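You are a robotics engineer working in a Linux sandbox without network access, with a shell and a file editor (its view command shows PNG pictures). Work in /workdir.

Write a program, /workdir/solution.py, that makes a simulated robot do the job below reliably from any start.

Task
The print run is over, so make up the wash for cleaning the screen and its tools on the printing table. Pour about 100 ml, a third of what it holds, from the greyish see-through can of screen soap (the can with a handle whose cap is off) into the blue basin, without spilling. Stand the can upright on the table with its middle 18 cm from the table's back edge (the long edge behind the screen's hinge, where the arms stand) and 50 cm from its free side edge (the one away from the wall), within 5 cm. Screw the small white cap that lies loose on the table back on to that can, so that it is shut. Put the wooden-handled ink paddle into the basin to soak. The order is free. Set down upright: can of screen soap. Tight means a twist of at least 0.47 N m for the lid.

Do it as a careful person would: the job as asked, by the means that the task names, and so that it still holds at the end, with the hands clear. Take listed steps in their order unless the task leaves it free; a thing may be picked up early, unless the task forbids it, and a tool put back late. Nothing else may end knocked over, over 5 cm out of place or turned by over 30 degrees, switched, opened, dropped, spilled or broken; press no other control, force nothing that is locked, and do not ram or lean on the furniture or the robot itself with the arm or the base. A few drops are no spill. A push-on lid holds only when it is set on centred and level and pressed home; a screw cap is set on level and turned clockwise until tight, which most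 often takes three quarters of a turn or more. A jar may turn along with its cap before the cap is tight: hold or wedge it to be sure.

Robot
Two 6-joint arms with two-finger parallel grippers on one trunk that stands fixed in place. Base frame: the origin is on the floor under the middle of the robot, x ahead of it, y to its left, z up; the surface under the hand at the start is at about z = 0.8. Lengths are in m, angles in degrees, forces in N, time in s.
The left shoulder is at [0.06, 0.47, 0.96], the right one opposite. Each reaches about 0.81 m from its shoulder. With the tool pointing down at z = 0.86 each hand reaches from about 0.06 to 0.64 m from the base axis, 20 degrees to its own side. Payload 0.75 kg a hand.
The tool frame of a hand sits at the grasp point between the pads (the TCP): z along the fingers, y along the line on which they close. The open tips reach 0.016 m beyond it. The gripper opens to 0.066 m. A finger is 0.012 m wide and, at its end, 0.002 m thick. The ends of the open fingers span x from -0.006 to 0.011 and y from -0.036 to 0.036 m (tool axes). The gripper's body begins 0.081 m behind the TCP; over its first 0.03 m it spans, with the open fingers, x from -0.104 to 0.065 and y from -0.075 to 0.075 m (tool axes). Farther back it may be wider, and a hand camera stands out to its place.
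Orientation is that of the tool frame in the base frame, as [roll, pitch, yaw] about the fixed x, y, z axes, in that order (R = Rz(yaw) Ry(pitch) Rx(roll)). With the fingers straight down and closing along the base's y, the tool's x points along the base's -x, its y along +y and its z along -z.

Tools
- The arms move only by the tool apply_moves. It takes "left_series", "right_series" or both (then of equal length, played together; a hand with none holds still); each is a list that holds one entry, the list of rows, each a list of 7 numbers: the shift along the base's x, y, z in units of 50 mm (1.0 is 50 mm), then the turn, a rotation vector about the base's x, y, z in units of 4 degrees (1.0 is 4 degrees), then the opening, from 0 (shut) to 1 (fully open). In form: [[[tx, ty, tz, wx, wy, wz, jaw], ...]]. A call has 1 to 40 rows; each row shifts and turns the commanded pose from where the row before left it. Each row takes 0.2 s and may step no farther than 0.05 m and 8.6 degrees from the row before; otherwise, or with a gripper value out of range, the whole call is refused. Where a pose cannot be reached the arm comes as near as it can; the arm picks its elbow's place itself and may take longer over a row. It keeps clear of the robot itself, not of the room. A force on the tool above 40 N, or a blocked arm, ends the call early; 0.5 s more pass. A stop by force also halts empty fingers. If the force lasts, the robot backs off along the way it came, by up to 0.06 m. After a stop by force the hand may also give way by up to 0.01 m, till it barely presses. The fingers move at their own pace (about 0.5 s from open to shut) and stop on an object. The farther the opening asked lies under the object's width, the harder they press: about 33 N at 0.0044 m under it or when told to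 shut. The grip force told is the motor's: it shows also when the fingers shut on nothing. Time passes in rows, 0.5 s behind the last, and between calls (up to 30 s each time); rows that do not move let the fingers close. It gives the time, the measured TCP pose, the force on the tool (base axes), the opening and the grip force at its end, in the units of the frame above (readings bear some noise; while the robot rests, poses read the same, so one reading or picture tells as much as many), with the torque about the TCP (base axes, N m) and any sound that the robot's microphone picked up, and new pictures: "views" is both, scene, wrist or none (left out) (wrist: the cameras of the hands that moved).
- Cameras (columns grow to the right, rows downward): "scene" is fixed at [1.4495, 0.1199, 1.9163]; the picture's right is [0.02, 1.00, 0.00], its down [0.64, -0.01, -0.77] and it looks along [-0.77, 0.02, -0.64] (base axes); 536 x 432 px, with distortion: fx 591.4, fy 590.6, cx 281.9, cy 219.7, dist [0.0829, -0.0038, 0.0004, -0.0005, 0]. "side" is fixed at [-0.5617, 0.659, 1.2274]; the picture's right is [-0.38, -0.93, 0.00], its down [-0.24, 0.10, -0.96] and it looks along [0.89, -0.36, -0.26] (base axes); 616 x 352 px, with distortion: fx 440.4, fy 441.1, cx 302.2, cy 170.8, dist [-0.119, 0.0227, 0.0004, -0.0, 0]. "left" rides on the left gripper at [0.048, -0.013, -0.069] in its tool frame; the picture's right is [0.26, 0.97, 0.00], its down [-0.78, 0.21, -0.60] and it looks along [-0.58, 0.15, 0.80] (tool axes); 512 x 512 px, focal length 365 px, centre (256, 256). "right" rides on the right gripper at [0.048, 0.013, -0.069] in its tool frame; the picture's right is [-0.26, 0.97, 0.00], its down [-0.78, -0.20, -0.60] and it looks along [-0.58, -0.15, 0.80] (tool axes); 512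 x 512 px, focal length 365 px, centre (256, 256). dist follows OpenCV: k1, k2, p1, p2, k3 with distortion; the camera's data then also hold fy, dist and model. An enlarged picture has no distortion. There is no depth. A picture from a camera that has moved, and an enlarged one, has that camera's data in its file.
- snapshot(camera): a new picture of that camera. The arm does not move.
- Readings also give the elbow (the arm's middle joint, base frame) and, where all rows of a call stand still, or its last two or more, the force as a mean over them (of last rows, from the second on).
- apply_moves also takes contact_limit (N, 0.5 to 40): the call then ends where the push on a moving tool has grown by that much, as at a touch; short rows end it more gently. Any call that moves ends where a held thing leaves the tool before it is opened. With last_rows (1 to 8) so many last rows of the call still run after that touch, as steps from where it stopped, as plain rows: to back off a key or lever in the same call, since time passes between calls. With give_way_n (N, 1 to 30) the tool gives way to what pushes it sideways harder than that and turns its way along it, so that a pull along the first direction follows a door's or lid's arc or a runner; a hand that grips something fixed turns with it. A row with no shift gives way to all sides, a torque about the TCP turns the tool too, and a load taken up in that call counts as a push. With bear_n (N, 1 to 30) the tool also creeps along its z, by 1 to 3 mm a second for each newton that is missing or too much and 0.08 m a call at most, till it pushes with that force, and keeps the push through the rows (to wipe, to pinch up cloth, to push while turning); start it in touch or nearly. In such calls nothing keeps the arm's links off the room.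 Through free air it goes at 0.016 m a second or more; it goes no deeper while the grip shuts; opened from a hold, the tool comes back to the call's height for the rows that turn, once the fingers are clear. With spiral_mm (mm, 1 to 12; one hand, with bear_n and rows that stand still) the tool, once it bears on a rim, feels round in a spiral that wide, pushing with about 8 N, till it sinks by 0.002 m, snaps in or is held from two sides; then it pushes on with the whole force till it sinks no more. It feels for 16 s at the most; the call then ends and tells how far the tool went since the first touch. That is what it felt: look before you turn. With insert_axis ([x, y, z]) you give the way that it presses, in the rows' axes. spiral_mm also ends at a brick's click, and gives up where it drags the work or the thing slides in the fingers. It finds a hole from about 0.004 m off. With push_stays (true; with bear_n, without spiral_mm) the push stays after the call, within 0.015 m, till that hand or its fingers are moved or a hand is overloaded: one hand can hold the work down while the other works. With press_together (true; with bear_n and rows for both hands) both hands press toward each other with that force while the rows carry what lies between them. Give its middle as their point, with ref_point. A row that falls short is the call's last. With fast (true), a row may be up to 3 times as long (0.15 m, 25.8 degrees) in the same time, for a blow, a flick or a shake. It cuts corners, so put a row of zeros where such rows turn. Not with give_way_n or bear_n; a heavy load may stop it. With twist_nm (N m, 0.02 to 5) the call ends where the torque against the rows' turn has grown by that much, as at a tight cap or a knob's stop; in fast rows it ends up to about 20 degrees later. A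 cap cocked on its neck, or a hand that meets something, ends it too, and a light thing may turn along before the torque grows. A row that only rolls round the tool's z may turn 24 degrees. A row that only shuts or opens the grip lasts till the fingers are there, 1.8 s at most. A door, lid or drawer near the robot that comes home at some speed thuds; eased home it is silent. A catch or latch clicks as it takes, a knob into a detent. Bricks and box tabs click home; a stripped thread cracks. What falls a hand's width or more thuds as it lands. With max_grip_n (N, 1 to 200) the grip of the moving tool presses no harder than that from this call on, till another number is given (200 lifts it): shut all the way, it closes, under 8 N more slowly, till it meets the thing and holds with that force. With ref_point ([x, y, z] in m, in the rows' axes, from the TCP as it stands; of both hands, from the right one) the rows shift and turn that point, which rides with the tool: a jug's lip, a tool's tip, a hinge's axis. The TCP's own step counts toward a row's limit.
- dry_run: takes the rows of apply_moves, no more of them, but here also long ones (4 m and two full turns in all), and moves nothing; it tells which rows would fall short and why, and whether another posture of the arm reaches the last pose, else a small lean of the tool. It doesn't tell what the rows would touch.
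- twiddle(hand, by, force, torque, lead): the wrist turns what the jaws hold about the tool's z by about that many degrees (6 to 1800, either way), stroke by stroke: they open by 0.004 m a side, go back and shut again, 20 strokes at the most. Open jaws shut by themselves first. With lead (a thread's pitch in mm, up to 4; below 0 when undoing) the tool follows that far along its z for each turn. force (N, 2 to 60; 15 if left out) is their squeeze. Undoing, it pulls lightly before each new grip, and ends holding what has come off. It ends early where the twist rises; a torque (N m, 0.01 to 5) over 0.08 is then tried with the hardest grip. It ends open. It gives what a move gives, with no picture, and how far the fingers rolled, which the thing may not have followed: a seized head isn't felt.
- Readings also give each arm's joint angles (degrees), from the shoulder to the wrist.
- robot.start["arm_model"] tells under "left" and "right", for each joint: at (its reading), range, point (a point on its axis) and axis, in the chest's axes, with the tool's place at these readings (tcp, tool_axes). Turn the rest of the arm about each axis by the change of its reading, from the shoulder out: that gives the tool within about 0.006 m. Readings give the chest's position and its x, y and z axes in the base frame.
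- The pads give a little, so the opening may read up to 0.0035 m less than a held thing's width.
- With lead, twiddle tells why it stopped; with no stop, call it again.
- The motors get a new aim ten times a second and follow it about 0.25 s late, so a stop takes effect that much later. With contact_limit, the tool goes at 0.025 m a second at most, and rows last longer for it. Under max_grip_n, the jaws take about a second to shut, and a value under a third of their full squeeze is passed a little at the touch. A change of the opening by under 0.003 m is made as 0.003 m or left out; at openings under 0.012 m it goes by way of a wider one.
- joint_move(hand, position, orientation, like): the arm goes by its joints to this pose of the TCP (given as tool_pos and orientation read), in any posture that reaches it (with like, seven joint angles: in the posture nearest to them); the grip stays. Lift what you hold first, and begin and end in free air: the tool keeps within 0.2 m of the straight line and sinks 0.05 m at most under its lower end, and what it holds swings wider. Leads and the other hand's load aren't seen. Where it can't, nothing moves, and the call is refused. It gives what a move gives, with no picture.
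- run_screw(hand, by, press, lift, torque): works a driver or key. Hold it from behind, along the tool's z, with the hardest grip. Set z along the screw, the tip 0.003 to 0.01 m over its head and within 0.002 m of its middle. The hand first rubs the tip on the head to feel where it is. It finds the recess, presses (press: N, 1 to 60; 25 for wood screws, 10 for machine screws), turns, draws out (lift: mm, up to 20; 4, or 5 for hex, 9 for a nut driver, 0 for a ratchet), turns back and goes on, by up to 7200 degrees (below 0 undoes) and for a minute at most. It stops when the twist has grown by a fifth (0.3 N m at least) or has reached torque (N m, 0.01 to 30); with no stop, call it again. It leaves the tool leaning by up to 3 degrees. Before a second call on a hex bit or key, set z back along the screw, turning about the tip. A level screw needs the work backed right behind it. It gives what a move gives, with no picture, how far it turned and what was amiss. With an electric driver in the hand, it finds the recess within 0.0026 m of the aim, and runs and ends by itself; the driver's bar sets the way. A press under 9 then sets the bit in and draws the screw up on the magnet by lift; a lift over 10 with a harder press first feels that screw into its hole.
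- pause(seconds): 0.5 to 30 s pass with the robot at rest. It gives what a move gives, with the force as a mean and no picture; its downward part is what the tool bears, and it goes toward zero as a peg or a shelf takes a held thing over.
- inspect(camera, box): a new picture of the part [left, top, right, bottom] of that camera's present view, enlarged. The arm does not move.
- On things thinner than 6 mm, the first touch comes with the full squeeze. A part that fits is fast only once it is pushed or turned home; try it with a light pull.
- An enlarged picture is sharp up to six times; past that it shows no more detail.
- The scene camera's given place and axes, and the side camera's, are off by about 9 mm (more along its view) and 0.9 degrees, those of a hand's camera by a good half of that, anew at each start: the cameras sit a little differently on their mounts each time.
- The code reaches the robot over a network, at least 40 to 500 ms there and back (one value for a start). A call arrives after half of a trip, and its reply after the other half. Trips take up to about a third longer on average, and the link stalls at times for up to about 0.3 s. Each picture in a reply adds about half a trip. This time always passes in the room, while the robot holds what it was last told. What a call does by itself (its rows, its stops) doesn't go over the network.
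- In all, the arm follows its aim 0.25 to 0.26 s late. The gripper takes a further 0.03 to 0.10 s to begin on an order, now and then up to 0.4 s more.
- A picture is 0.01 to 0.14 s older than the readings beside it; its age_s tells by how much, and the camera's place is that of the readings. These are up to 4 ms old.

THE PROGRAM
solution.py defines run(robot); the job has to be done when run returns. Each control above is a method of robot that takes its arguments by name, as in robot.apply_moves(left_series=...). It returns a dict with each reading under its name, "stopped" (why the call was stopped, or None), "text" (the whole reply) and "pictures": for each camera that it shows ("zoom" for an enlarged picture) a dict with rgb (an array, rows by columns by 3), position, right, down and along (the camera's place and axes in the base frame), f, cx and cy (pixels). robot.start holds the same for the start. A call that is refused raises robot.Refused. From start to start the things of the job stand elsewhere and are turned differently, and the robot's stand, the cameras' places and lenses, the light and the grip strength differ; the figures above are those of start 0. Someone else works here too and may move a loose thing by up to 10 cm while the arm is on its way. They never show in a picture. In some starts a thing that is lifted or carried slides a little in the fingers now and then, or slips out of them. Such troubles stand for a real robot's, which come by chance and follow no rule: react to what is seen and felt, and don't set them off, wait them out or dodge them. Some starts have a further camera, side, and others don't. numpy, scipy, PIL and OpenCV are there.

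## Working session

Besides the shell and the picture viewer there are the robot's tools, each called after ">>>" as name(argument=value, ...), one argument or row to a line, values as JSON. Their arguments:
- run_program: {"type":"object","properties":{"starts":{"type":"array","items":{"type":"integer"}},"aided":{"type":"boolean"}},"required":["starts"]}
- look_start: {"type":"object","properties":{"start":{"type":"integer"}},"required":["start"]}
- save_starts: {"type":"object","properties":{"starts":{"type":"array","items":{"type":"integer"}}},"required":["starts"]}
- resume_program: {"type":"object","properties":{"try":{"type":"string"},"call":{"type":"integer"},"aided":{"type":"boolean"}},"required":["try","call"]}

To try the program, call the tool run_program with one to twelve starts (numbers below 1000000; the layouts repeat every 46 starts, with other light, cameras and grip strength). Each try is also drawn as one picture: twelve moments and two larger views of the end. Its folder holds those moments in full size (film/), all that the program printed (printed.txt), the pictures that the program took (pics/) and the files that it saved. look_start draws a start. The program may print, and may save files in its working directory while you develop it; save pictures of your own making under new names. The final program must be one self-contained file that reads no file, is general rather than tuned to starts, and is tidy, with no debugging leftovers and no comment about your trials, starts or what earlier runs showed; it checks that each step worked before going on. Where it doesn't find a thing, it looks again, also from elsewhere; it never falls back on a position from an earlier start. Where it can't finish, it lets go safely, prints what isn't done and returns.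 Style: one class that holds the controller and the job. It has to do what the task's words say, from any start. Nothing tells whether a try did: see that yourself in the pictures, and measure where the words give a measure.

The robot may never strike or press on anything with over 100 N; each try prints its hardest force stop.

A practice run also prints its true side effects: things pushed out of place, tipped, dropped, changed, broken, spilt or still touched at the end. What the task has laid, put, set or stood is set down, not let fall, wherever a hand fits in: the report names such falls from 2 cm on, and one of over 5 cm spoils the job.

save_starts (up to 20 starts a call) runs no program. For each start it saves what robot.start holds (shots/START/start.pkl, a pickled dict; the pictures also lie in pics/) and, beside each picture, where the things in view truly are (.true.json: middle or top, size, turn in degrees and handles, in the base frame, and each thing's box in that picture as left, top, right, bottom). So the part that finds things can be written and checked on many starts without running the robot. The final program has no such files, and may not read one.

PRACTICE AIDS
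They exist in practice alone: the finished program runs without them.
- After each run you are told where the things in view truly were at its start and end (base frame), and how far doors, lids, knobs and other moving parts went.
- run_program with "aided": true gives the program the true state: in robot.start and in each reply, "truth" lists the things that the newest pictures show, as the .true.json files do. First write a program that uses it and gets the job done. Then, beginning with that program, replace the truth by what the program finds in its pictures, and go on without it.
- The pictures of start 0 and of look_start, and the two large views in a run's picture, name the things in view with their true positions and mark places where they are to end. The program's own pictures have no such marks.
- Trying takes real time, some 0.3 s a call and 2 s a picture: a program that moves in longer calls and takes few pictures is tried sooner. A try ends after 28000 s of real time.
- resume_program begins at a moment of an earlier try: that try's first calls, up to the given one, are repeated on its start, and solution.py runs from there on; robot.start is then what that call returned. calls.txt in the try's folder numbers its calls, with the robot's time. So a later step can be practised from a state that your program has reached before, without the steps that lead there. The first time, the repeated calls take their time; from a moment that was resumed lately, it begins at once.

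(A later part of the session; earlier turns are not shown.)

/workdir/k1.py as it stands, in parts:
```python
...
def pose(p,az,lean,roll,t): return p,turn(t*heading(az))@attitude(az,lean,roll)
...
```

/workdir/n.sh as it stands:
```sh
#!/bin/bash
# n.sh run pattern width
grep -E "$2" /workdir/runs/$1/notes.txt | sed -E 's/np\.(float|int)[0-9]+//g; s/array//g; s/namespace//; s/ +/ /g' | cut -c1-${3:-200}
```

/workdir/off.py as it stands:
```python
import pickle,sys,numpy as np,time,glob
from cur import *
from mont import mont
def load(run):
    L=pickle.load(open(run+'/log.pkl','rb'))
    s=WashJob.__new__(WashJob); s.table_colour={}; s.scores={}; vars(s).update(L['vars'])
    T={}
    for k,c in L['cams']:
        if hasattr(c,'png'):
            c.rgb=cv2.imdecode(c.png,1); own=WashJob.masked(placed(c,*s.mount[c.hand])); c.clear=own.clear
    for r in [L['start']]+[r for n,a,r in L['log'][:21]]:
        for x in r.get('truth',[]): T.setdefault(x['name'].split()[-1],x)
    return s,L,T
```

```bash
cd /workdir; cat > sm.sh <<'EOF'
#!/bin/bash
# short summary of the unusual events of runs
for r in "$@"; do echo == $r; ./n.sh $r 'LOOKR|STEP|!|inhand None|top None|sight .* None|TAKE False|soaked None|Trouble|Error' 125 | grep -v -E 'torque grew|it sank' | sed -E 's/; the commanded pose.*//; s/can yaw.*//; s/! apply_moves //; s/, approached as far as the arm can//; s/ lag .*//; s/ yaw .*//; s/^\[([0-9]+) [0-9]+\]/\1/' | tr '\n' ';' | fold -w 4000; echo; done
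EOF
chmod +x sm.sh; ./sm.sh 025_start{12,21,27,17,29,6,36,135}
```

```text
== 025_start12
0 STEP survey;21 STEP pour;109 STEP soak_paddle;158 STEP cap_can;257 top None 0.05;260 LOOKROUND;286 top None 0.06;289 LOOKROUND;338 top None 0.05;341 LOOKROUND;367 top None 0.06;370 LOOKROUND;420 top None 0.04;423 LOOKROUND; raise Trouble("the cap did not get on the can");<run_path>.Trouble: the cap did not get on the can;443 STEP stand_can;
== 025_start21
0 STEP survey;21 STEP pour;163 STEP soak_paddle;212 STEP cap_can;286 top None 0.3;289 LOOKROUND;335 top None 0.26;338 LOOKROUND;364 top None 0.25;367 LOOKROUND;417 top None 0.16;420 LOOKROUND;446 top None 0.21;449 LOOKROUND; raise Trouble("the cap did not get on the can");<run_path>.Trouble: the cap did not get on the can;469 STEP stand_can;
== 025_start27
0 STEP survey;21 STEP pour;77 stopped in row 8 (left hand): the held thing left the tool;151 STEP soak_paddle;179 STEP cap_can;251 top None 0.14;254 LOOKROUND;280 top None 0.14;283 LOOKROUND;315 stopped in row 5 (right hand): the held thing left the tool;320 LOOKROUND;367 top None 0.13;370 LOOKROUND;396 top None 0.13;399 LOOKROUND;432 stopped in row 5 (right hand): the held thing left the tool;437 LOOKROUND;488 top None 0.15;491 LOOKROUND; raise Trouble("the cap did not get on the can");<run_path>.Trouble: the cap did not get on the can;511 STEP stand_can;
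== 025_start17
0 STEP survey;21 STEP pour;32 stopped in row 6 (left hand): the force on the tool passed its limit at 40 N (the readings are from aft;35 stopped in row 3 (left hand): the force on the tool passed its limit at 40 N (the readings are from aft;37 stopped in row 4 (left hand): the force on the tool passed its limit at 40 N (the readings are from aft;39 stopped in row 4 (left hand): the force on the tool passed its limit at 40 N (the readings are from aft;41 stopped in row 6 (left hand): the force on the tool passed its limit at 40 N (the readings are from aft;43 stopped in row 4 (left hand): the force on the tool passed its limit at 40 N (the readings are from aft;45 stopped in row 5 (left hand): the force on the tool passed its limit at 40 N (the readings are from aft;161 STEP soak_paddle;212 STEP cap_can;376 STEP stand_can;
== 025_start29
0 STEP survey;22 STEP pour;83 top None 0.37;137 STEP soak_paddle;172 stopped in row 1 (left hand): the force on the tool passed its limit at 40 N (the readings are from a;173 LOOKROUND;193 None ['left hand out of reach: row 13 (row 13: the arm is stretched;243 STEP cap_can;320 LOOKROUND;424 STEP stand_can;
== 025_start6
0 STEP survey;22 STEP pour;35 stopped in row 3 (left hand): the held thing left the tool;40 LOOKROUND;154 STEP soak_paddle;199 STEP cap_can;217 LOOKROUND;275 stopped in row 5 (right hand): the held thing left the tool;280 LOOKROUND;379 STEP stand_can;
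== 025_start36
0 STEP survey;21 STEP pour;126 STEP soak_paddle;139 stopped in row 4 (right hand): the held thing left the tool;144 LOOKROUND;178 LOOKROUND;191 None ['right hand out of reach: row 1 (row 1: joint 5 at its end (1;192 None ['right hand out of reach: row 1 (row 1: joint 5 at its end (1;230 STEP cap_can;292 stopped in row 5 (left hand): the held thing left the tool;297 LOOKROUND;329 stopped in row 5 (left hand): the held thing left the tool;334 LOOKROUND;388 stopped in row 4 (right hand): the held thing left the tool;393 LOOKROUND;406 None ['right hand out of reach: row 1 (row 1: joint 5 at its end (1;407 None ['right hand out of reach: row 1 (row 1: joint 5 at its end (1;493 STEP stand_can;
== 025_start135
0 STEP survey;21 STEP pour;37 stopped in row 3 (right hand): the held thing left the tool;42 LOOKROUND;139 None ["left hand out of reach: row 7 (row 7: the arm can't take tha;146 None ["left hand out of reach: row 6 (row 6: the arm can't take tha;147 STEP soak_paddle;219 STEP cap_can;368 STEP stand_can;
```

```bash
cd /workdir && ls && wc -l src/*.py && cat mk.sh && cat sm.sh && cat n.sh && cat q33.py
```

```text
base.py
cur.py
dev.py
e1.py
e10.py
e11.py
e12.py
e13.py
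e14.py
e15.py
e16.py
e2.py
e3.py
e4.py
e5.py
e6.py
e7.py
e8.py
e9.py
ed.py
f1.py
f2.py
inhand.pkl
k1.py
last.sh
lev.py
lib.py
m1.py
mk.sh
mont.py
mouth.pkl
n.sh
nom.pkl
o1.py
off.py
p1.py
pics
q1.py
q10.py
q11.py
q12.py
q13.py
q14.py
q15.py
q16.py
q17.py
q18.py
q19.py
q2.py
q20.py
q21.py
q21all.sh
q22.py
q23.py
q24.py
q25.py
q26.py
q27.py
q28.py
q29.py
q3.py
q30.py
q31.py
q32.py
q33.py
q34.py
q35.py
q36.py
q37.py
q38.py
q39.py
q4.py
q40.py
q41.py
q42.py
q5.py
q6.py
q7.py
q8.py
q9.py
reg.py
rel.sh
runs
shots
sm.sh
solution.py
src
src_bak_a
start0
tab.py
tops.pkl
tops_ref.pkl
v
  148 src/a_const.py
  238 src/a_head.py
  368 src/b_1motion.py
  151 src/b_2sight.py
  186 src/b_3can.py
  131 src/b_4pour.py
  170 src/b_5pick.py
  174 src/b_6cap.py
   24 src/b_7job.py
    4 src/z_run.py
 1594 total
#!/bin/bash
cd /workdir; cat src/a_head.py > solution.py; for f in src/a_const.py src/b_*.py; do cat $f >> solution.py; done
if [ -n "$1" ]; then cat dev.py $1 >> solution.py; else cat src/z_run.py >> solution.py; fi
python3 -c "import ast;ast.parse(open('solution.py').read())"; cp solution.py cur.py
#!/bin/bash
# short summary of the unusual events of runs
for r in "$@"; do echo == $r; ./n.sh $r 'LOOKR|STEP|!|inhand None|top None|sight .* None|TAKE False|soaked None|Trouble|Error' 125 | grep -v -E 'torque grew|it sank' | sed -E 's/; the commanded pose.*//; s/can yaw.*//; s/! apply_moves //; s/, approached as far as the arm can//; s/ lag .*//; s/ yaw .*//; s/^\[([0-9]+) [0-9]+\]/\1/' | tr '\n' ';' | fold -w 4000; echo; done
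#!/bin/bash
# n.sh run pattern width
grep -E "$2" /workdir/runs/$1/notes.txt | sed -E 's/np\.(float|int)[0-9]+//g; s/array//g; s/namespace//; s/ +/ /g' | cut -c1-${3:-200}
from off import *
ims=[];lab=[]
for a in sys.argv[1:]:
    run,k=a.split(':'); s,L,T=load('runs/'+run); C=dict(L['cams'])
    for kk in k.split(','):
        ims.append(cv2.cvtColor(C[int(kk)].rgb,cv2.COLOR_RGB2BGR)); lab.append(run[-7:]+':'+kk)
    del L,C,s
mont(ims,'v/a.png',min(len(ims),3),512,lab)
```

```bash
cd /workdir && cat src/a_head.py src/a_const.py
```

```text
"""Make up the screen wash: pour the soap, cap the can, stand it in its place, soak the paddle.

The arms' readings are off by millimetres and degrees, so the hand cameras are located on the
speckled table top, and all poses are planned in the frame of that map. Lengths in m, angles in degrees.
"""
from contextlib import suppress
from types import SimpleNamespace

import cv2
import numpy as np
from scipy.ndimage import map_coordinates
from scipy.optimize import least_squares
from scipy.spatial.transform import Rotation

TABLE_Z = 0.8
UP = np.array([0.0, 0.0, 1.0])
SIDE = {"left": 1, "right": -1}

# The arm: link lengths, the upper arm's built-in bend, and the joint ranges that are used.
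# The wrist always stays bent the same way, clear of its singular straight posture.
UPPER_ARM, FOREARM, HAND, UPPER_BEND = 0.3059, 0.3, 0.2, 11.31
JOINT_LOW = np.array([-170, -100, 20, -170, 3, -170])
JOINT_HIGH = np.array([170, 66, 172, 170, 122, 170])
# The angles of the elbow, without and with load, and of the wrist down to which an arm moves with ease.
FREE_BEND, LOADED_BEND, WRIST_BEND = 52, 72, 21
OPENING = 0.066
TIP = 0.0168
# Points on the outside of the open hand, in tool axes: fingers, body, the bracket on its back, wrist.
FINGER_POINTS = np.array([[x, side * y, z] for side in (-1, 1) for x, y, z in
                          ((0.003, 0.036, TIP), (0.018, 0.052, -0.03), (-0.018, 0.045, -0.03))])
BODY_POINTS = np.array([[x, y, z] for z in (-0.081, -0.135) for x, y in
                        ((0.065, -0.03), (0.065, 0.03), (0.03, -0.075), (0.03, 0.075), (-0.035, -0.075),
                         (-0.035, 0.075), (-0.104, -0.03), (-0.104, 0.03), (-0.06, 0), (0, 0))]
                       + [[x, y, z] for z in (-0.18, -0.24) for x, y in ((0.04, 0), (-0.04, 0), (0, 0.04), (0, -0.04))])
HAND_POINTS = np.vstack([FINGER_POINTS, BODY_POINTS])


class Trouble(Exception):
    """A step cannot be finished."""


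def turn(vector):
    """Rotation matrices of rotation vectors in degrees."""
    vector = np.asarray(vector, float)
    return Rotation.from_rotvec(np.radians(vector.reshape(-1, 3))).as_matrix().reshape(*vector.shape, 3)


def turn_of(matrix):
    return np.degrees(Rotation.from_matrix(matrix).as_rotvec())


def spin(angle):
    """Rotation about the upright."""
    return turn(np.multiply.outer(angle, UP))


def nod(angle):
    return turn(np.multiply.outer(angle, [0, 1, 0]))


def heading(angle):
    angle = np.radians(angle)
    return np.stack([np.cos(angle), np.sin(angle), np.zeros_like(angle)], -1)


def bearing(vector):
    return np.degrees(np.arctan2(vector[..., 1], vector[..., 0]))


def wrap(angle):
    return (angle + 180.0) % 360.0 - 180.0


def span(a, b):
    """Distance seen from above."""
    return np.hypot(a[..., 0] - b[..., 0], a[..., 1] - b[..., 1])


def at_height(point, height):
    return point * [1, 1, 0] + np.multiply.outer(TABLE_Z + height, UP)


def combinations(*choices):
    """Flat arrays that together run through all combinations of the choices."""
    return [axis.ravel() for axis in np.meshgrid(*choices, indexing="ij")]


def attitude(toward, lean=0.0, roll=0.0):
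    """Tool axes for fingers that point down and lean toward a heading; unrolled, the camera is below them."""
    return spin(toward) @ nod(180 - lean) @ spin(roll)


def shoulder(hand):
    return np.array([0.06, 0.47 * SIDE[hand], 0.96])


def joints_for(hand, p, R):
    """The six joint angles for tool poses; where a pose is too far, the elbow is out of its range."""
    w = p - HAND * R[..., 2] - shoulder(hand)
    d = np.clip(np.linalg.norm(w, axis=-1), 0.02, UPPER_ARM + FOREARM - 1e-6)
    slope = np.arctan2(np.hypot(w[..., 0], w[..., 1]), w[..., 2])
    upper = np.degrees(slope - np.arccos((UPPER_ARM**2 + d * d - FOREARM**2) / (2 * UPPER_ARM * d)))
    fore = np.degrees(slope + np.arccos((FOREARM**2 + d * d - UPPER_ARM**2) / (2 * FOREARM * d)))
    M = np.swapaxes(spin(bearing(w)) @ nod(fore), -1, -2) @ R
    wrist = np.degrees([np.arctan2(M[..., 1, 2], M[..., 0, 2]), np.arccos(np.clip(M[..., 2, 2], -1, 1)),
                        np.arctan2(M[..., 2, 1], -M[..., 2, 0])])
    return np.stack([bearing(w), upper - UPPER_BEND, fore - upper + UPPER_BEND, *wrist], -1)


def joint_margin(q):
    """How many degrees the joints stay inside their ranges."""
    return np.minimum(q - JOINT_LOW, JOINT_HIGH - q).min(-1)


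def pose_for(hand, q):
    """Tool poses at joint angles."""
    base = spin(q[..., 0])
    fore = base @ nod(q[..., 1] + q[..., 2])
    R = fore @ spin(q[..., 3]) @ nod(q[..., 4]) @ spin(q[..., 5])
    elbow = shoulder(hand) + UPPER_ARM * (base @ nod(q[..., 1] + UPPER_BEND))[..., 2]
    return elbow + FOREARM * fore[..., 2] + HAND * R[..., 2], R


def between(a, b, step, step_turn, least=1):
    """Evenly spaced poses from after a up to b."""
    shift, swing = b[0] - a[0], turn_of(b[1] @ a[1].T)
    count = int(np.ceil(max(1, least, np.linalg.norm(shift) / step, np.linalg.norm(swing) / step_turn)))
    return [(a[0] + shift * k / count, turn(swing * k / count) @ a[1]) for k in range(1, count + 1)]


def in_pose(p, R, points):
    """Points of a body, for each of its poses."""
    return p[..., None, :] + points @ np.swapaxes(R, -1, -2)


def camera(picture):
    u, _, v = np.linalg.svd(np.column_stack([picture["right"], picture["down"], picture["along"]]))
    return SimpleNamespace(p=np.array(picture["position"], float), R=u @ v, f=picture["f"],
                           c=np.array([picture["cx"], picture["cy"]]) - 0.5, rgb=picture["rgb"])


def placed(cam, p, R):
    return SimpleNamespace(**{**vars(cam), "p": p, "R": R})


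def nudged(cam, x):
    return placed(cam, cam.p + x[:3], turn(x[3:]) @ cam.R)


def project(cam, points):
    local = (points - cam.p) @ cam.R
    return cam.c + cam.f * local[..., :2] / np.maximum(local[..., 2:], 1e-3)


def on_plane(cam, pixels, height=0.0):
    """Where the rays of pixels meet the level plane at a height over the table."""
    flat = (pixels - cam.c) / cam.f
    rays = np.concatenate([flat, np.ones_like(flat[..., :1])], -1) @ cam.R.T
    return cam.p + rays * (TABLE_Z + height - cam.p[2]) / np.minimum(rays[..., 2:], -1e-3)


def sample(image, pixels, outside=None):
    """Bilinear values of a one-channel image."""
    mode = {"mode": "nearest"} if outside is None else {"cval": outside}
    return map_coordinates(image, [pixels[..., 1], pixels[..., 0]], order=1, output=np.float32, **mode)


def blur(image, sigma):
    return cv2.GaussianBlur(image, (0, 0), sigma)


def grid(x0, x1, y0, y1, step, height=0.0):
    """Points of a level raster: rows along x, columns along y."""
    x, y = np.meshgrid(np.arange(x0, x1, step), np.arange(y0, y1, step), indexing="ij")
    return np.dstack([x, y, np.full_like(x, TABLE_Z + height)])


def rectify(cam, image, points):
    """An image of the camera resampled at a raster of points, and where those are in view."""
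    pixels = project(cam, points).astype(np.float32)
    seen = cv2.remap(cam.clear, pixels, None, cv2.INTER_NEAREST) > 0
    return cv2.remap(image, pixels, None, cv2.INTER_LINEAR), seen


def finger_corners(side, width):
    """Outline of a finger in tool axes: root and tip of its near edge, tip and root of its far edge."""
    y = side * width / 2
    near, far = np.array([0.0079, y + side * 0.0022, TIP]), np.array([-0.0019, y, TIP])
    return np.array([near + 0.06 * np.array([0.2153, side * 0.3959, -1]), near,
                     far, far + 0.075 * np.array([-0.3425, side * 0.091, -1])])


def table_features(cam, step=0.001):
    """Pixels, descriptors and supposed places of the speckles that a picture shows on the table."""
    points = grid(0.22, 0.70, max(-0.6, cam.p[1] - 0.45), min(0.7, cam.p[1] + 0.45), step)
    height = cam.p[2] - TABLE_Z
    grey = cv2.cvtColor(cam.rgb, cv2.COLOR_RGB2GRAY).astype(np.float32)
    flat, seen = rectify(cam, blur(grey, max(0.3, 0.35 * step * cam.f / height)), points)
    seen &= np.linalg.norm(points - cam.p, axis=2) < min(0.65, 3.2 * height)
    mask = cv2.erode(seen.astype(np.uint8), np.ones((7, 7), np.uint8))
    weight = mask.astype(np.float32)
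    mean = blur(flat * weight, 15) / (blur(weight, 15) + 1e-3)
    flat = np.where(seen, np.clip(100 * flat / (mean + 1), 0, 255), 100).astype(np.uint8)
    sift = cv2.SIFT_create(contrastThreshold=0.015)
    spots = {(round(k.pt[0], 1), round(k.pt[1], 1)): k for k in sift.detect(flat, mask)}
    for spot in spots.values():
        spot.angle = 0
    spots, words = sift.compute(flat, list(spots.values()))
    if not spots:
        return SimpleNamespace(pixels=np.zeros((0, 2)), words=np.zeros((0, 128), np.float32), places=np.zeros((0, 3)))
    places = points[0, 0] + step * np.array([[k.pt[1] - 0.25, k.pt[0] - 0.25, 0] for k in spots])
    return SimpleNamespace(pixels=project(cam, places), words=words, places=places)


def match_features(a, b, reach=0.08):
    """Index pairs of features that are alike, near each other and agree with one plane."""
    none = np.zeros(0, int), np.zeros(0, int)
    if min(len(a.words), len(b.words)) < 15:
        return none
    pa, pb = a.places[:, :2].astype(np.float32), b.places[:, :2].astype(np.float32)
    pairs = []
    for start in range(0, len(pa), 400):
        rows = slice(start, start + 400)
        cost = (a.words[rows] ** 2).sum(1)[:, None] + (b.words**2).sum(1) - 2 * a.words[rows] @ b.words.T
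        cost[np.hypot(pa[rows, :1] - pb[:, 0], pa[rows, 1:] - pb[:, 1]) > reach] = 1e9
        best, least = cost.argmin(1), cost.min(1)
        cost[np.hypot(pb[best, :1] - pb[:, 0], pb[best, 1:] - pb[:, 1]) < 0.004] = 1e9
        good = np.flatnonzero((least < 0.64 * cost.min(1)) & (least < 1e8))
        pairs.append(np.column_stack([good + start, best[good]]))
    i, j = np.vstack(pairs).T
    if len(i) < 15:
        return none
    plane, agree = cv2.findHomography(pa[i], pb[j], cv2.RANSAC, 0.0012)
    if plane is None or agree.sum() < 15:
        return none
    return i[agree.ravel() > 0], j[agree.ravel() > 0]




def best_of(score, start, reach, step, rounds=3):
    """A grid search that closes in on the best parameters; gives them and their score."""
    best, reach, step = (np.array(values, float) for values in (start, reach, step))
    for _ in range(rounds):
        offsets = [size * np.arange(-count, count + 1) for size, count in zip(step, np.round(reach / step))]
        trials = best + np.column_stack(combinations(*offsets))
        scores = np.concatenate([score(part) for part in np.array_split(trials, len(trials) // 2000 + 1)])
        best, reach, step = trials[scores.argmax()], np.minimum(reach, step), step / 2
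    return best, scores.max()


def by_turn(costs):
    """From costs by place and heading of a hand: costs by place, turn of the can, and heading before that turn."""
    return np.stack([np.roll(costs, -k, 1) for k in range(costs.shape[1])], 1)


def mosaic(cams, channel, points):
    """The mean of a channel of several pictures at a level raster, and where any of them shows it."""
    total, weight = np.zeros((2, *points.shape[:2]), np.float32)
    for cam in cams:
        values, seen = rectify(cam, getattr(cam, channel), points)
        share = seen * ((cam.p[2] - points[..., 2]) / np.linalg.norm(points - cam.p, axis=2)) ** 4
        total += share * values
        weight += share
    return total / (weight + 1e-6), weight > 0.01


def match_flat(view, points, pattern, size, angles=(0,), near=None):
    """Place, turn and likeness of the best fit of a flat pattern to the seen part of a level raster."""
    seen = view[1].astype(np.float32)
    image, step = view[0] * seen, points[1, 0, 0] - points[0, 0, 0]
    steps = step * np.arange(-round(size / step), round(size / step) + 1)
    local = np.dstack([*np.meshgrid(steps, steps, indexing="ij"), np.zeros((len(steps),) * 2)])
    best = None
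    for angle in angles:
        along, across, _ = np.moveaxis(local @ spin(angle), 2, 0)
        values, used = pattern(along, across)
        share, a, aa, b, bb, ab = (
            cv2.filter2D(source, -1, (values**power * used / used.sum()).astype(np.float32), borderType=cv2.BORDER_CONSTANT)
            for source, power in ((seen, 0), (seen, 1), (seen, 2), (image, 0), (image**2, 0), (image, 1)))
        spreads = (np.maximum(aa * share - a**2, 0) + 1e-4) * (np.maximum(bb * share - b**2, 0) + 0.01 * share**2 + 1e-4)
        likeness = (ab * share - a * b) / np.sqrt(spreads) * np.interp(share, [0.15, 0.4, 1], [0, 0.9, 1])
        if near is not None:
            likeness -= np.maximum(span(points, near) - 0.01, 0)
        if best is None or likeness.max() > best[2]:
            best = at_height(points.reshape(-1, 3)[likeness.argmax()], 0), angle, likeness.max()
    return best


def disc(radius, inner, outer):
    """A bright disc, of which a ring counts."""
    return lambda u, v: (1.0 * (np.hypot(u, v) < radius), (np.hypot(u, v) >= inner) & (np.hypot(u, v) < outer))


def paddle_pattern(along, across):
    """The paddle's brightness: a light handle and a lighter blade."""
    half = np.interp(along, [0.031, 0.052], [0.010, 0.018])
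    inside = (np.abs(along) < PADDLE_HALF) & (np.abs(across) < half)
    return inside * np.where(along > 0.031, 1.0, 0.55), (np.abs(along) < PADDLE_HALF + 0.012) & (np.abs(across) < half + 0.012)


def olive(cam, green):
    """How like the can's colour each pixel is, from -1 to 1, given how green it has to be."""
    return np.clip(np.minimum((cam.green - green) / 0.035, cam.dull_yellow), -1, 1) * cam.clear


def contrast(cam, bright, dark, scale):
    """How much brighter a picture is at points than at their partners, from -1 to 1 (points on the last axis)."""
    a, b = project(cam, bright), project(cam, dark)
    seen = sample(cam.clear, a, 0) * sample(cam.clear, b, 0)
    return (seen * np.tanh((sample(cam.shade, a) - sample(cam.shade, b)) / scale)).mean(-1)


def find_circle(cam, rings, guess, reach, depth, axes=np.eye(3)):
    """The middle of a round top, sought round a guess across its plane and along the line of sight; None if unseen.

    An edge that lies under the top may be hidden, so it counts only where it shows.
    """
    spokes = heading(np.arange(0, 360, 7.5)) @ axes.T
    ways = np.array([axes[:, 0], axes[:, 1], (guess - cam.p) / np.linalg.norm(guess - cam.p)])

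    def score(x):
        total = 0
        for weight, below, bright, dark, scale in rings:
            middles = (guess + x @ ways - below * axes[:, 2])[:, None]
            edge = contrast(cam, middles + bright * spokes, middles + dark * spokes, scale)
            total += weight * (np.maximum(edge, 0) if below else edge)
        return total

    x, best = best_of(score, np.zeros(3), [reach, reach, depth], [0.0008, 0.0008, max(0.002, depth / 5)])
    cam.score = best
    return guess + x @ ways if best > 0.38 else None


def find_held_cap(cam, guess):
    """The middle of the pinched cap's top in tool axes, from its outline against whatever lies behind; None if unseen."""
    angles = np.r_[-50:51:5, 70:291:5]
    spokes, drop = heading(angles), np.outer(angles < 60, CAP_HEIGHT * UP)

    def score(tops):
        inside, outside = (project(cam, tops[:, None] + drop + radius * spokes) for radius in (0.0182, 0.0192))
        steps = [(sample(image, inside) - sample(image, outside)) / scale for image, scale in ((cam.shade, 0.3), (cam.green, 0.1))]
        return np.tanh(np.hypot(*steps)).mean(1)

    top, best = best_of(score, guess * [1, 0, 1], [0.007, 0.002, 0.008], [0.0007, 0.0007, 0.001])
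    cam.score = best
    return top if best > 0.6 else None


# The things of the job and the strip of table that is free for them.
BASIN_RADIUS, BASIN_FLOOR, BASIN_HEIGHT = 0.15, 0.11, 0.113
CAN_HEIGHT, CAN_RADIUS = 0.163, 0.055
CAP_RADIUS, CAP_HEIGHT = 0.019, 0.016
# Round edges as they show: weight, depth under the top, radius of the bright and of the dark side, least contrast.
MOUTH_RINGS = [(0.5, 0, 0.0157, 0.0146, 0.05), (0.5, 0, 0.0157, 0.0168, 0.05), (0.3, 0.02, 0.0155, 0.0131, 0.4)]
CAP_RINGS = [(1, 0, 0.018, 0.02, 0.4)]
CAP_SEAT, THREAD_PITCH, ROLL_END = 0.169, 0.003, 160
SNUG_TWIST, TIGHT_TWIST, FIRM_TWIST = 0.3, 0.55, 0.8
# Millilitres to pour, to the square metre of the pool's radius, and to the degree of tilt once the pool fills the floor.
DOSE, POOL_VOLUME, TILT_VOLUME = 100, 8200, 13.5
GOAL = np.array([0.18, 0.5, 0])
PADDLE_HALF, PADDLE_PINCH = 0.11, -0.02
WIDTH = {"neck": 0.03, "handle": 0.016, "cap": 0.036, "paddle": 0.019}
# Points just inside the can's outline; its handle lies on the x side.
CAN_POINTS = np.array([[*(reach * heading(angle))[:2], z] for z in (0.006, 0.045, 0.085, 0.117)
                       for angle, reach in zip(range(0, 360, 45), (0.039, 0.049) * 4)]
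                      + [[*(0.013 * heading(angle))[:2], 0.16] for angle in range(0, 360, 90)])
HANDLE_POINTS = np.array([[x, 0, z] for x, z in ((0.04, 0.139), (0.048, 0.138), (0.056, 0.135), (0.062, 0.129),
                                                 (0.064, 0.12), (0.064, 0.11), (0.064, 0.1), (0.06, 0.09))])
BODY_OUTLINE = np.array([0.0354 * heading(corner) + 0.018 * heading(corner + angle) + z * UP for z in (0.004, 0.116)
                         for corner in range(45, 360, 90) for angle in (-45, -15, 15, 45)])
# Grips on the can's neck, all closing along a level line: lean, roll, height of the TCP. The last is the one to pour with.
NECK_GRIPS = np.array([(0, 180, 0.161), (20, 0, 0.161), (20, 180, 0.161), (40, 180, 0.16), (60, 180, 0.157),
                       (75, 180, 0.154)])
# The fingertips' corners and the point between the pads that holds flat things, in tool axes.
TIP_CORNERS = np.array([[x, 0, TIP] for x in (-0.002, 0.008)])
PINCH = np.array([0.003, 0, 0.011])
TURNS = np.arange(0, 360, 15)
LIFT, SAG, APPROACH = 0.04, 0.035, 0.11
MOVE_PRICE = 0.5
PLATFORM_EDGE, FREE_DEPTH = 0.22, 0.29
# Places from which the left hand looks over the table (x, y, z, heading, lean); the right one mirrors them.
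SURVEY = [(0.26, 0.36, 1.16, -10, -11), (0.28, 0.125, 1.115, -15, -7), (0.39, 0.16, 1.06, -30, -6),
          (0.45, 0.30, 1.08, -75, -5)]

SURVEY_SHIFTS = np.array([[0, 0, 0], [-0.02, 0.02, 0], [0.015, 0.04, 0.01]])
```

```bash
cd /workdir && cat src/b_1motion.py
```

```text
class WashJob:
    def __init__(self, robot):
        self.robot = robot
        self.state = dict(robot.start)
        self.aim = {hand: self.reading(hand) for hand in SIDE}
        self.jaw = {hand: 1.0 for hand in SIDE}
        self.error = {hand: (np.zeros(3), np.eye(3)) for hand in SIDE}
        self.mount = {hand: None for hand in SIDE}
        self.sweeps = {hand: 0 for hand in SIDE}
        self.failed = {hand: [] for hand in SIDE}
        self.table_colour, self.scores = {}, {}
        self.map = self.basin = self.can = self.cap = self.paddle = None
        self.back_edge, self.side_edge = PLATFORM_EDGE, None
        self.held = self.pinched = None
        self.loaded_bend = LOADED_BEND
        self.stowed, self.taken = set(), {}
        self.can_height, self.poured, self.pool, self.flow_tilt = CAN_HEIGHT, 0, 0, None

    # ---- moving ----

    def call(self, name, **arguments):
        try:
            reply = getattr(self.robot, name)(**arguments)
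        except self.robot.Refused as refusal:
            raise Trouble(f"the robot refused: {refusal}") from refusal
        self.state.update(reply)
        return reply

    def reading(self, hand):
        angles = self.state[hand + "_orientation"]
        return np.array(self.state[hand + "_tool_pos"]), Rotation.from_euler("xyz", angles, degrees=True).as_matrix()

    def width(self, hand):
        return self.state[hand + "_gripper_width"]

    def joints(self, hand):
        return np.delete(self.state[hand + "_joint angles"], 2) * [-SIDE[hand], 1, 1, -SIDE[hand], 1, -SIDE[hand]]

    def as_true(self, hand, pose):
        shift, swing = self.error[hand]
        return pose[0] + shift, swing @ pose[1]

    def as_read(self, hand, pose):
        shift, swing = self.error[hand]
        return pose[0] - shift, swing.T @ pose[1]

    def where(self, hand):
        return self.as_true(hand, self.reading(hand))

    def room(self, points, can=True):
        """The least distance of points (on the last axis) from the table, its clutter, the basin and the can."""
        height = points[..., 2] - TABLE_Z
        free = height - np.where(points[..., 0] > self.back_edge + FREE_DEPTH, 0.07, 0.012)
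        free = np.minimum(free, np.maximum(height - 0.06, points[..., 0] - PLATFORM_EDGE))
        posts = [(self.basin, BASIN_RADIUS, BASIN_HEIGHT)]
        if can and self.can is not None:
            posts += [(self.can.place, CAN_RADIUS, CAN_HEIGHT), (self.can.place + 0.055 * heading(self.can.yaw), 0.02, 0.145)]
        for place, radius, top in posts:
            if place is not None:
                free = np.minimum(free, np.maximum(height - top, span(points, place) - radius))
        return free.min(-1)

    def way_costs(self, hand, p, R, load):
        """A cost for ways of the hand (poses on the last axis): infinite if out of reach.

        A stretched elbow costs much, above all under load, because the arm then sags and misreads forces.
        """
        q = joints_for(hand, *self.as_read(hand, (p, R)))
        margin, bend = joint_margin(q).min(-1), q[..., 2]
        lack = np.maximum(np.where(load, self.loaded_bend, FREE_BEND) - bend, 0).max(-1)
        straight = np.maximum(WRIST_BEND - q[..., 4], 0).max(-1)
        possible = (np.abs(np.diff(q, axis=-2)).max((-1, -2)) < 60) & (margin > 7) & (bend > 40 * np.array(load)).all(-1)
        return np.where(possible, 3 / np.clip(margin, 7, 30) + lack**2 / 300 + straight**2 / 40, np.inf)

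    def ease(self, hand, p, R, load=True):
        """The cost of ways, with shares for coming near the table or the basin, and for grips that have failed."""
        room = self.room(in_pose(p, R, BODY_POINTS), can=False).min(-1)
        cost = self.way_costs(hand, p, R, load) + np.interp(room, [0.016, 0.025, 0.035, 0.06], [4, 0.4, 0.23, 0.13], np.inf)
        for place, axes in self.failed[hand]:
            cost += ((np.linalg.norm(p - place, axis=-1) < 0.02) & ((R * axes).sum((-1, -2)) > 2.97)).any(-1)
        return cost

    def play(self, hand, aims, rest=0, **options):
        """Command one row for each aim (in the readings' frame). True if nothing ended it early."""
        rows, (p, R) = [], self.aim[hand]
        for p_next, R_next in aims:
            rows.append([*map(float, (p_next - p) / 0.05), *map(float, turn_of(R_next @ R.T) / 4), self.jaw[hand]])
            p, R = p_next, R_next
        rows += [[0.0] * 6 + [self.jaw[hand]]] * rest
        for start in range(0, len(rows), 40):
            reply = self.call("apply_moves", **{hand + "_series": [rows[start:start + 40]]}, **options)
            if reply["stopped"] or "out of reach" in reply["text"]:
                self.aim[hand] = self.reading(hand)
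                return False
        self.aim[hand] = p, R
        return True

    def follow(self, hand, poses, step=0.025, step_turn=6.0, **options):
        """Go straight from pose to pose, slowly where the arm's big joints have far to go."""
        aims = [self.aim[hand]]
        for pose in poses:
            goal = self.as_read(hand, pose)
            swing = np.abs(joints_for(hand, *goal) - joints_for(hand, *aims[-1]))[:3].max()
            aims += between(aims[-1], goal, step, step_turn, swing / 3)
        return self.play(hand, aims[1:], **options)

    def shift(self, hand, by, **options):
        p, R = self.as_true(hand, self.aim[hand])
        return self.follow(hand, [(p + by, R)], **options)

    def arched_way(self, hand, pose):
        """Aims that take a hand to a pose by turning its joints evenly, arching over things."""
        start, end = self.joints(hand), joints_for(hand, *self.as_read(hand, pose))
        if joint_margin(end) < -10:
            raise Trouble(f"the {hand} arm cannot reach a place")
        end = np.clip(end, JOINT_LOW, JOINT_HIGH)
        shares = np.linspace(0, 1, int(np.abs(end - start).max()) + 12)[:, None]
        hump = np.minimum(1, 3.5 * np.sin(np.pi * shares))
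        best = None
        for arch in (0, 4, 8, 12, 18, 25, 35):
            p, R = pose_for(hand, start + shares * (end - start) - arch * hump * [0, 1, 0, 0, 0, 0])
            room = self.room(in_pose(*self.as_true(hand, (p, R)), HAND_POINTS))
            spare = (room - np.minimum(0.04, min(room[0], room[-1]) - 0.003)).min()
            if best is None or spare > best[0]:
                best = spare, list(zip(p, R))
            if spare >= 0:
                break
        aims, way = [self.aim[hand]], best[1]
        for now, following in zip(way, way[1:] + [None]):
            if following is None or len(between(aims[-1], following, 0.04, 8.0)) > 1:
                aims += between(aims[-1], now, 0.04, 8.0)
        return aims[1:]

    def travel(self, hand, pose, rest=0):
        """Take an empty or lightly loaded hand to a pose; if it is stopped, it rises and tries again."""
        for _ in range(3):
            if self.play(hand, self.arched_way(hand, pose), rest=rest) or np.linalg.norm(self.where(hand)[0] - pose[0]) < 0.015:
                return
            self.shift(hand, 0.04 * UP)
        raise Trouble(f"the {hand} arm was stopped on its way")

    def reach(self, hand, pose, within=0.0015, tries=5, step=0.015):
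        """Go straight to a pose and take out what sag and friction leave between the hand and it."""
        for _ in range(tries):
            p, R = self.where(hand)
            miss, swing = pose[0] - p, turn_of(pose[1] @ R.T)
            if np.linalg.norm(miss) < within and np.linalg.norm(swing) < 600 * within:
                return True
            p, R = self.as_true(hand, self.aim[hand])
            gain = 1.0 if np.linalg.norm(miss) > 0.012 else 0.8
            if not self.follow(hand, [(p + gain * miss, turn(gain * swing) @ R)], step=step, rest=1):
                break
        return False

    def grip(self, hand, opening):
        """Open or shut the fingers; gives the width at which they end."""
        self.jaw[hand] = float(np.clip(opening / OPENING, 0, 1))
        self.play(hand, [], rest=4)
        return self.width(hand)

    def seize(self, hand, width):
        """Shut the fingers. True if they meet something of the width expected."""
        self.taken[hand] = self.where(hand)
        return abs(self.grip(hand, 0) - width) < 0.004

    def holds(self, hand):
        return self.jaw[hand] == 0 and self.width(hand) > 0.008

    def let_go(self, hand, opening=OPENING):
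        self.grip(hand, opening)
        p, R = self.where(hand)
        self.jaw[hand] = 1.0
        self.reach(hand, (np.maximum(p, self.hover(p, R)), R), tries=1)

    def put_back(self, hand):
        """Return what a hand holds to where it was taken, and let go."""
        (p, R), (home, home_R) = self.where(hand), self.taken[hand]
        if self.holds(hand) and np.linalg.norm(p - home) > 0.02:
            height = p[2] - TABLE_Z + 0.04
            self.follow(hand, [(at_height(p, height), R)])
            self.travel(hand, (at_height(home, height), home_R))
            self.reach(hand, (home + 0.02 * UP, home_R), tries=2)
            self.reach(hand, (home, home_R), tries=2)
        self.let_go(hand)

    def make_room_for(self, hand):
        other, = set(SIDE) - {hand}
        if not self.holds(other):
            self.park(other)

    def park(self, hand):
        place = np.array([0.27, 0.45 * SIDE[hand], 1.12])
        if np.linalg.norm(self.where(hand)[0] - place) > 0.04:
            self.travel(hand, (place, attitude(0)))

    # ---- locating the hand cameras ----

    def picture(self, hand):
        """A picture of a hand camera, placed in the tool's axes, with its fingers masked."""
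        cam = camera(self.call("snapshot", camera=hand)["pictures"][hand])
        p, R = self.reading(hand)
        cam = placed(cam, *(self.mount[hand] or (R.T @ (cam.p - p), R.T @ cam.R)))
        cam.hand, cam.reading, cam.width = hand, (p, R), self.width(hand)
        return self.masked(cam)

    @staticmethod
    def masked(cam):
        cam.clear = np.ones(cam.rgb.shape[:2], np.uint8)
        for side in (-1, 1):
            corners = finger_corners(side, cam.width)
            roots = corners[[0, 3]] + [0, side * 0.03, 0]
            outline = cv2.convexHull(project(cam, np.vstack([corners, roots])).astype(np.int32))
            cv2.fillConvexPoly(cam.clear, outline, 0)
        cam.clear = cv2.erode(cam.clear, np.ones((9, 9), np.uint8), borderValue=0)
        return cam

    def in_room(self, cam):
        p, R = self.as_true(cam.hand, cam.reading)
        return placed(cam, p + R @ cam.p, R @ cam.R)

    def learn_error(self, cam):
        """From a located picture: how far its hand truly is from where it was read."""
        mount_p, mount_R = self.mount[cam.hand]
        R = cam.R @ mount_R.T
        self.error[cam.hand] = cam.p - R @ mount_p - cam.reading[0], R @ cam.reading[1].T

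    def learn_mount(self, pictures):
        """Find how a camera sits on its hand from the outline of the open fingers."""
        cam = pictures[0]
        shade = blur(np.mean([np.log(c.rgb.mean(2) + 10) for c in pictures], 0).astype(np.float32), 0.8)
        points, onward = [], []
        for side in (-1, 1):
            root, near, far, far_root = finger_corners(side, OPENING)
            for a, b, first, last in ((root, near, 0.63, 0.97), (near, far, 0.3, 0.85), (far, far_root, 0.03, 0.53)):
                points += [a + t * (b - a) for t in np.linspace(first, last, 12)]
                onward += [side * (b - a) * 1e-3] * 12
        points, onward = np.array(points), np.array(onward)
        along = project(cam, points + onward) - project(cam, points)
        out = along[:, ::-1] * [-1, 1] / np.linalg.norm(along, axis=1)[:, None]
        shifts = np.mgrid[-16:17:2, -16:17:2, -16:17:2].reshape(3, -1).T * 1e-3
        pixels = project(cam, points - shifts[:, None])
        contrast = np.clip(sample(shade, pixels + 4 * out) - sample(shade, pixels - 4 * out), -0.5, 0.5)
        x = np.r_[shifts[contrast.mean(1).argmax()], 0, 0, 0]
        for reach in (9, 5, 3):
            steps = np.arange(-reach, reach + 0.1, 0.25)
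            probes = project(nudged(cam, x), points)[:, None] + out[:, None] * steps[:, None]
            rise = sample(shade, probes + 0.7 * out[:, None]) - sample(shade, probes - 0.7 * out[:, None])
            edge, sure = probes[np.arange(len(points)), rise.argmax(1)], rise.max(1) > 0.1
            spread = np.array([0.005] * 3 + [0.3] * 3)
            x = least_squares(lambda x: np.r_[2 * sure * ((project(nudged(cam, x), points) - edge) * out).sum(1), x / spread],
                              x, x_scale=spread, loss="soft_l1").x
        cam = nudged(cam, x)
        self.mount[cam.hand] = cam.p, cam.R

    def build_map(self, cams):
        """Fit the places of overlapping pictures to each other and keep their speckles as a map."""
        features = [table_features(cam) for cam in cams]
        links = []
        for a in range(len(cams)):
            for b in range(a):
                i, j = match_features(features[a], features[b])
                keep = slice(None, None, len(i) // 60 + 1)
                if len(i) >= 25:
                    links.append((a, b, features[a].pixels[i[keep]], features[b].pixels[j[keep]]))
        spread = np.tile([0.005] * 3 + [4.0] * 3, len(cams))

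        def misses(x):
            moved = [nudged(cam, part) for cam, part in zip(cams, x.reshape(-1, 6))]
            return [(project(moved[b], on_plane(moved[a], ua)) - ub).ravel() for a, b, ua, ub in links]

        x = np.zeros(len(spread))
        while links:
            x = least_squares(lambda x: np.concatenate(misses(x) + [x / spread]), x, x_scale=spread, max_nfev=20).x
            sizes = [np.sqrt(np.mean(miss**2)) for miss in misses(x)]
            if max(sizes) < 1.2:
                break
            del links[int(np.argmax(sizes))]
        linked = sorted({k for link in links for k in link[:2]})
        if {cams[k].hand for k in linked} != set(SIDE):
            raise Trouble("the hand cameras do not make out the table top")
        cams = [nudged(cam, part) for cam, part in zip(cams, x.reshape(-1, 6))]
        self.map = SimpleNamespace(words=np.vstack([features[k].words for k in linked]),
                                   places=np.vstack([on_plane(cams[k], features[k].pixels) for k in linked]))
        for k in linked:
            self.learn_error(cams[k])
        return [cams[k] for k in linked]

    def look(self, hand):
        """A picture located on the map; where the table shows, it renews the hand's error."""
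        cam = self.tinted(self.in_room(self.picture(hand)))
        found = table_features(cam)
        i, j = match_features(found, self.map)
        cam.located = False
        if len(i) >= 20:
            spread = np.array([0.008] * 3 + [2.5] * 3)
            x = np.zeros(6)
            for loss in ("linear", "soft_l1"):
                fit = least_squares(lambda x: np.r_[(project(nudged(cam, x), self.map.places[j]) - found.pixels[i]).ravel(),
                                                    x / spread], x, x_scale=spread, loss=loss)
                x = fit.x
            if np.median(np.abs(fit.fun)) < 1.0 and np.abs(x / spread).max() < 6:
                cam = nudged(cam, x)
                cam.located, cam.matches = True, len(i)
                self.learn_error(cam)
        return cam

    def view(self, hand, target, eyes, costs):
        """Look at a target from the cheapest of the camera places that the hand can take; None if there is none."""
        mount_p, mount_R = self.mount[hand]
        pixel_ray = mount_R @ [0, -0.28, 0.96]
        across = np.cross(pixel_ray, [0, 1, 0]) / np.linalg.norm(np.cross(pixel_ray, [0, 1, 0]))
        k, roll = combinations(np.arange(len(eyes)), np.arange(0, 360, 15))
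        sight = target - eyes[k]
        slope = np.degrees(np.arctan2(np.hypot(sight[:, 0], sight[:, 1]), sight[:, 2]))
        R = spin(bearing(sight)) @ nod(slope) @ spin(roll) @ np.array([across, np.cross(pixel_ray, across), pixel_ray])
        p = eyes[k] - R @ mount_p
        q = joints_for(hand, *self.as_read(hand, (p, R)))
        cost = costs[k] + np.abs(q - self.joints(hand)).max(1) / 400
        cost[(joint_margin(q) < 4) | (q[:, 4] < WRIST_BEND - 5) | (self.room(in_pose(p, R, HAND_POINTS)) < 0.03)] = np.inf
        if not np.isfinite(cost.min()):
            return None
        self.travel(hand, (p[cost.argmin()], R[cost.argmin()]), rest=3)
        return self.look(hand)

    def view_from(self, hand, target, side, slope, distance, leeway=(60, 25, 0.12)):
        """Look at a target from about a bearing, a slope over the level and a distance."""
        steps = combinations(np.linspace(-1, 1, 9), np.linspace(-1, 1, 5), np.linspace(0, 1, 3))
        sides, slopes, distances = (mean + step * most for mean, step, most in zip((side, slope, distance), steps, leeway))
        eyes = target + distances[:, None] * (spin(sides) @ nod(90 - slopes))[..., 2]
        return self.view(hand, target, eyes, np.square(steps).sum(0))

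    def close_up(self, cam, target, half):
        """An enlarged picture of what a hand camera, still in place, shows round a target."""
        size = cam.rgb.shape[0]
        reach = min(max(half * cam.f / np.linalg.norm(target - cam.p), 43), size / 2)
        middle = np.clip(project(cam, target), reach, size - reach)
        box = [int(v) for v in (*(middle - reach), *(middle + reach))]
        zoom = camera(self.call("inspect", camera=cam.hand, box=box)["pictures"]["zoom"])
        zoom.hand, zoom.width = cam.hand, cam.width
        pixels = np.dstack(np.meshgrid(np.arange(zoom.rgb.shape[1]), np.arange(zoom.rgb.shape[0])))
        zoom.clear = (sample(cam.clear, cam.c + (pixels - zoom.c) * cam.f / zoom.f) > 0.5).astype(np.uint8)
        return self.tinted(placed(zoom, cam.p, cam.R))

    def sweep(self, hand, take):
        """Pictures of the whole table by one hand, each time from somewhat other places."""
        cams, side = [], SIDE[hand]
        aside = SURVEY_SHIFTS[self.sweeps[hand] % len(SURVEY_SHIFTS)]
        self.sweeps[hand] += 1
        for other in SIDE:
            self.park(other)
        for *place, toward, lean in SURVEY:
            self.travel(hand, self.as_true(hand, ((place + aside) * [1, side, 1], attitude(side * toward, lean))), rest=2)
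            cams.append(take(hand))
        return cams

    def survey(self):
        """Look over the table with both hands; calibrate their cameras and map the table."""
        cams = []
        for hand in SIDE:
            taken = self.sweep(hand, self.picture)
            self.learn_mount(taken)
            cams += [self.in_room(self.masked(placed(cam, *self.mount[hand]))) for cam in taken]
        cams = self.build_map(cams)
        self.learn_colour(cams)
        cams = [self.tinted(cam) for cam in cams]
        self.find_edges(cams)
        self.take_stock(cams)
        return cams
```

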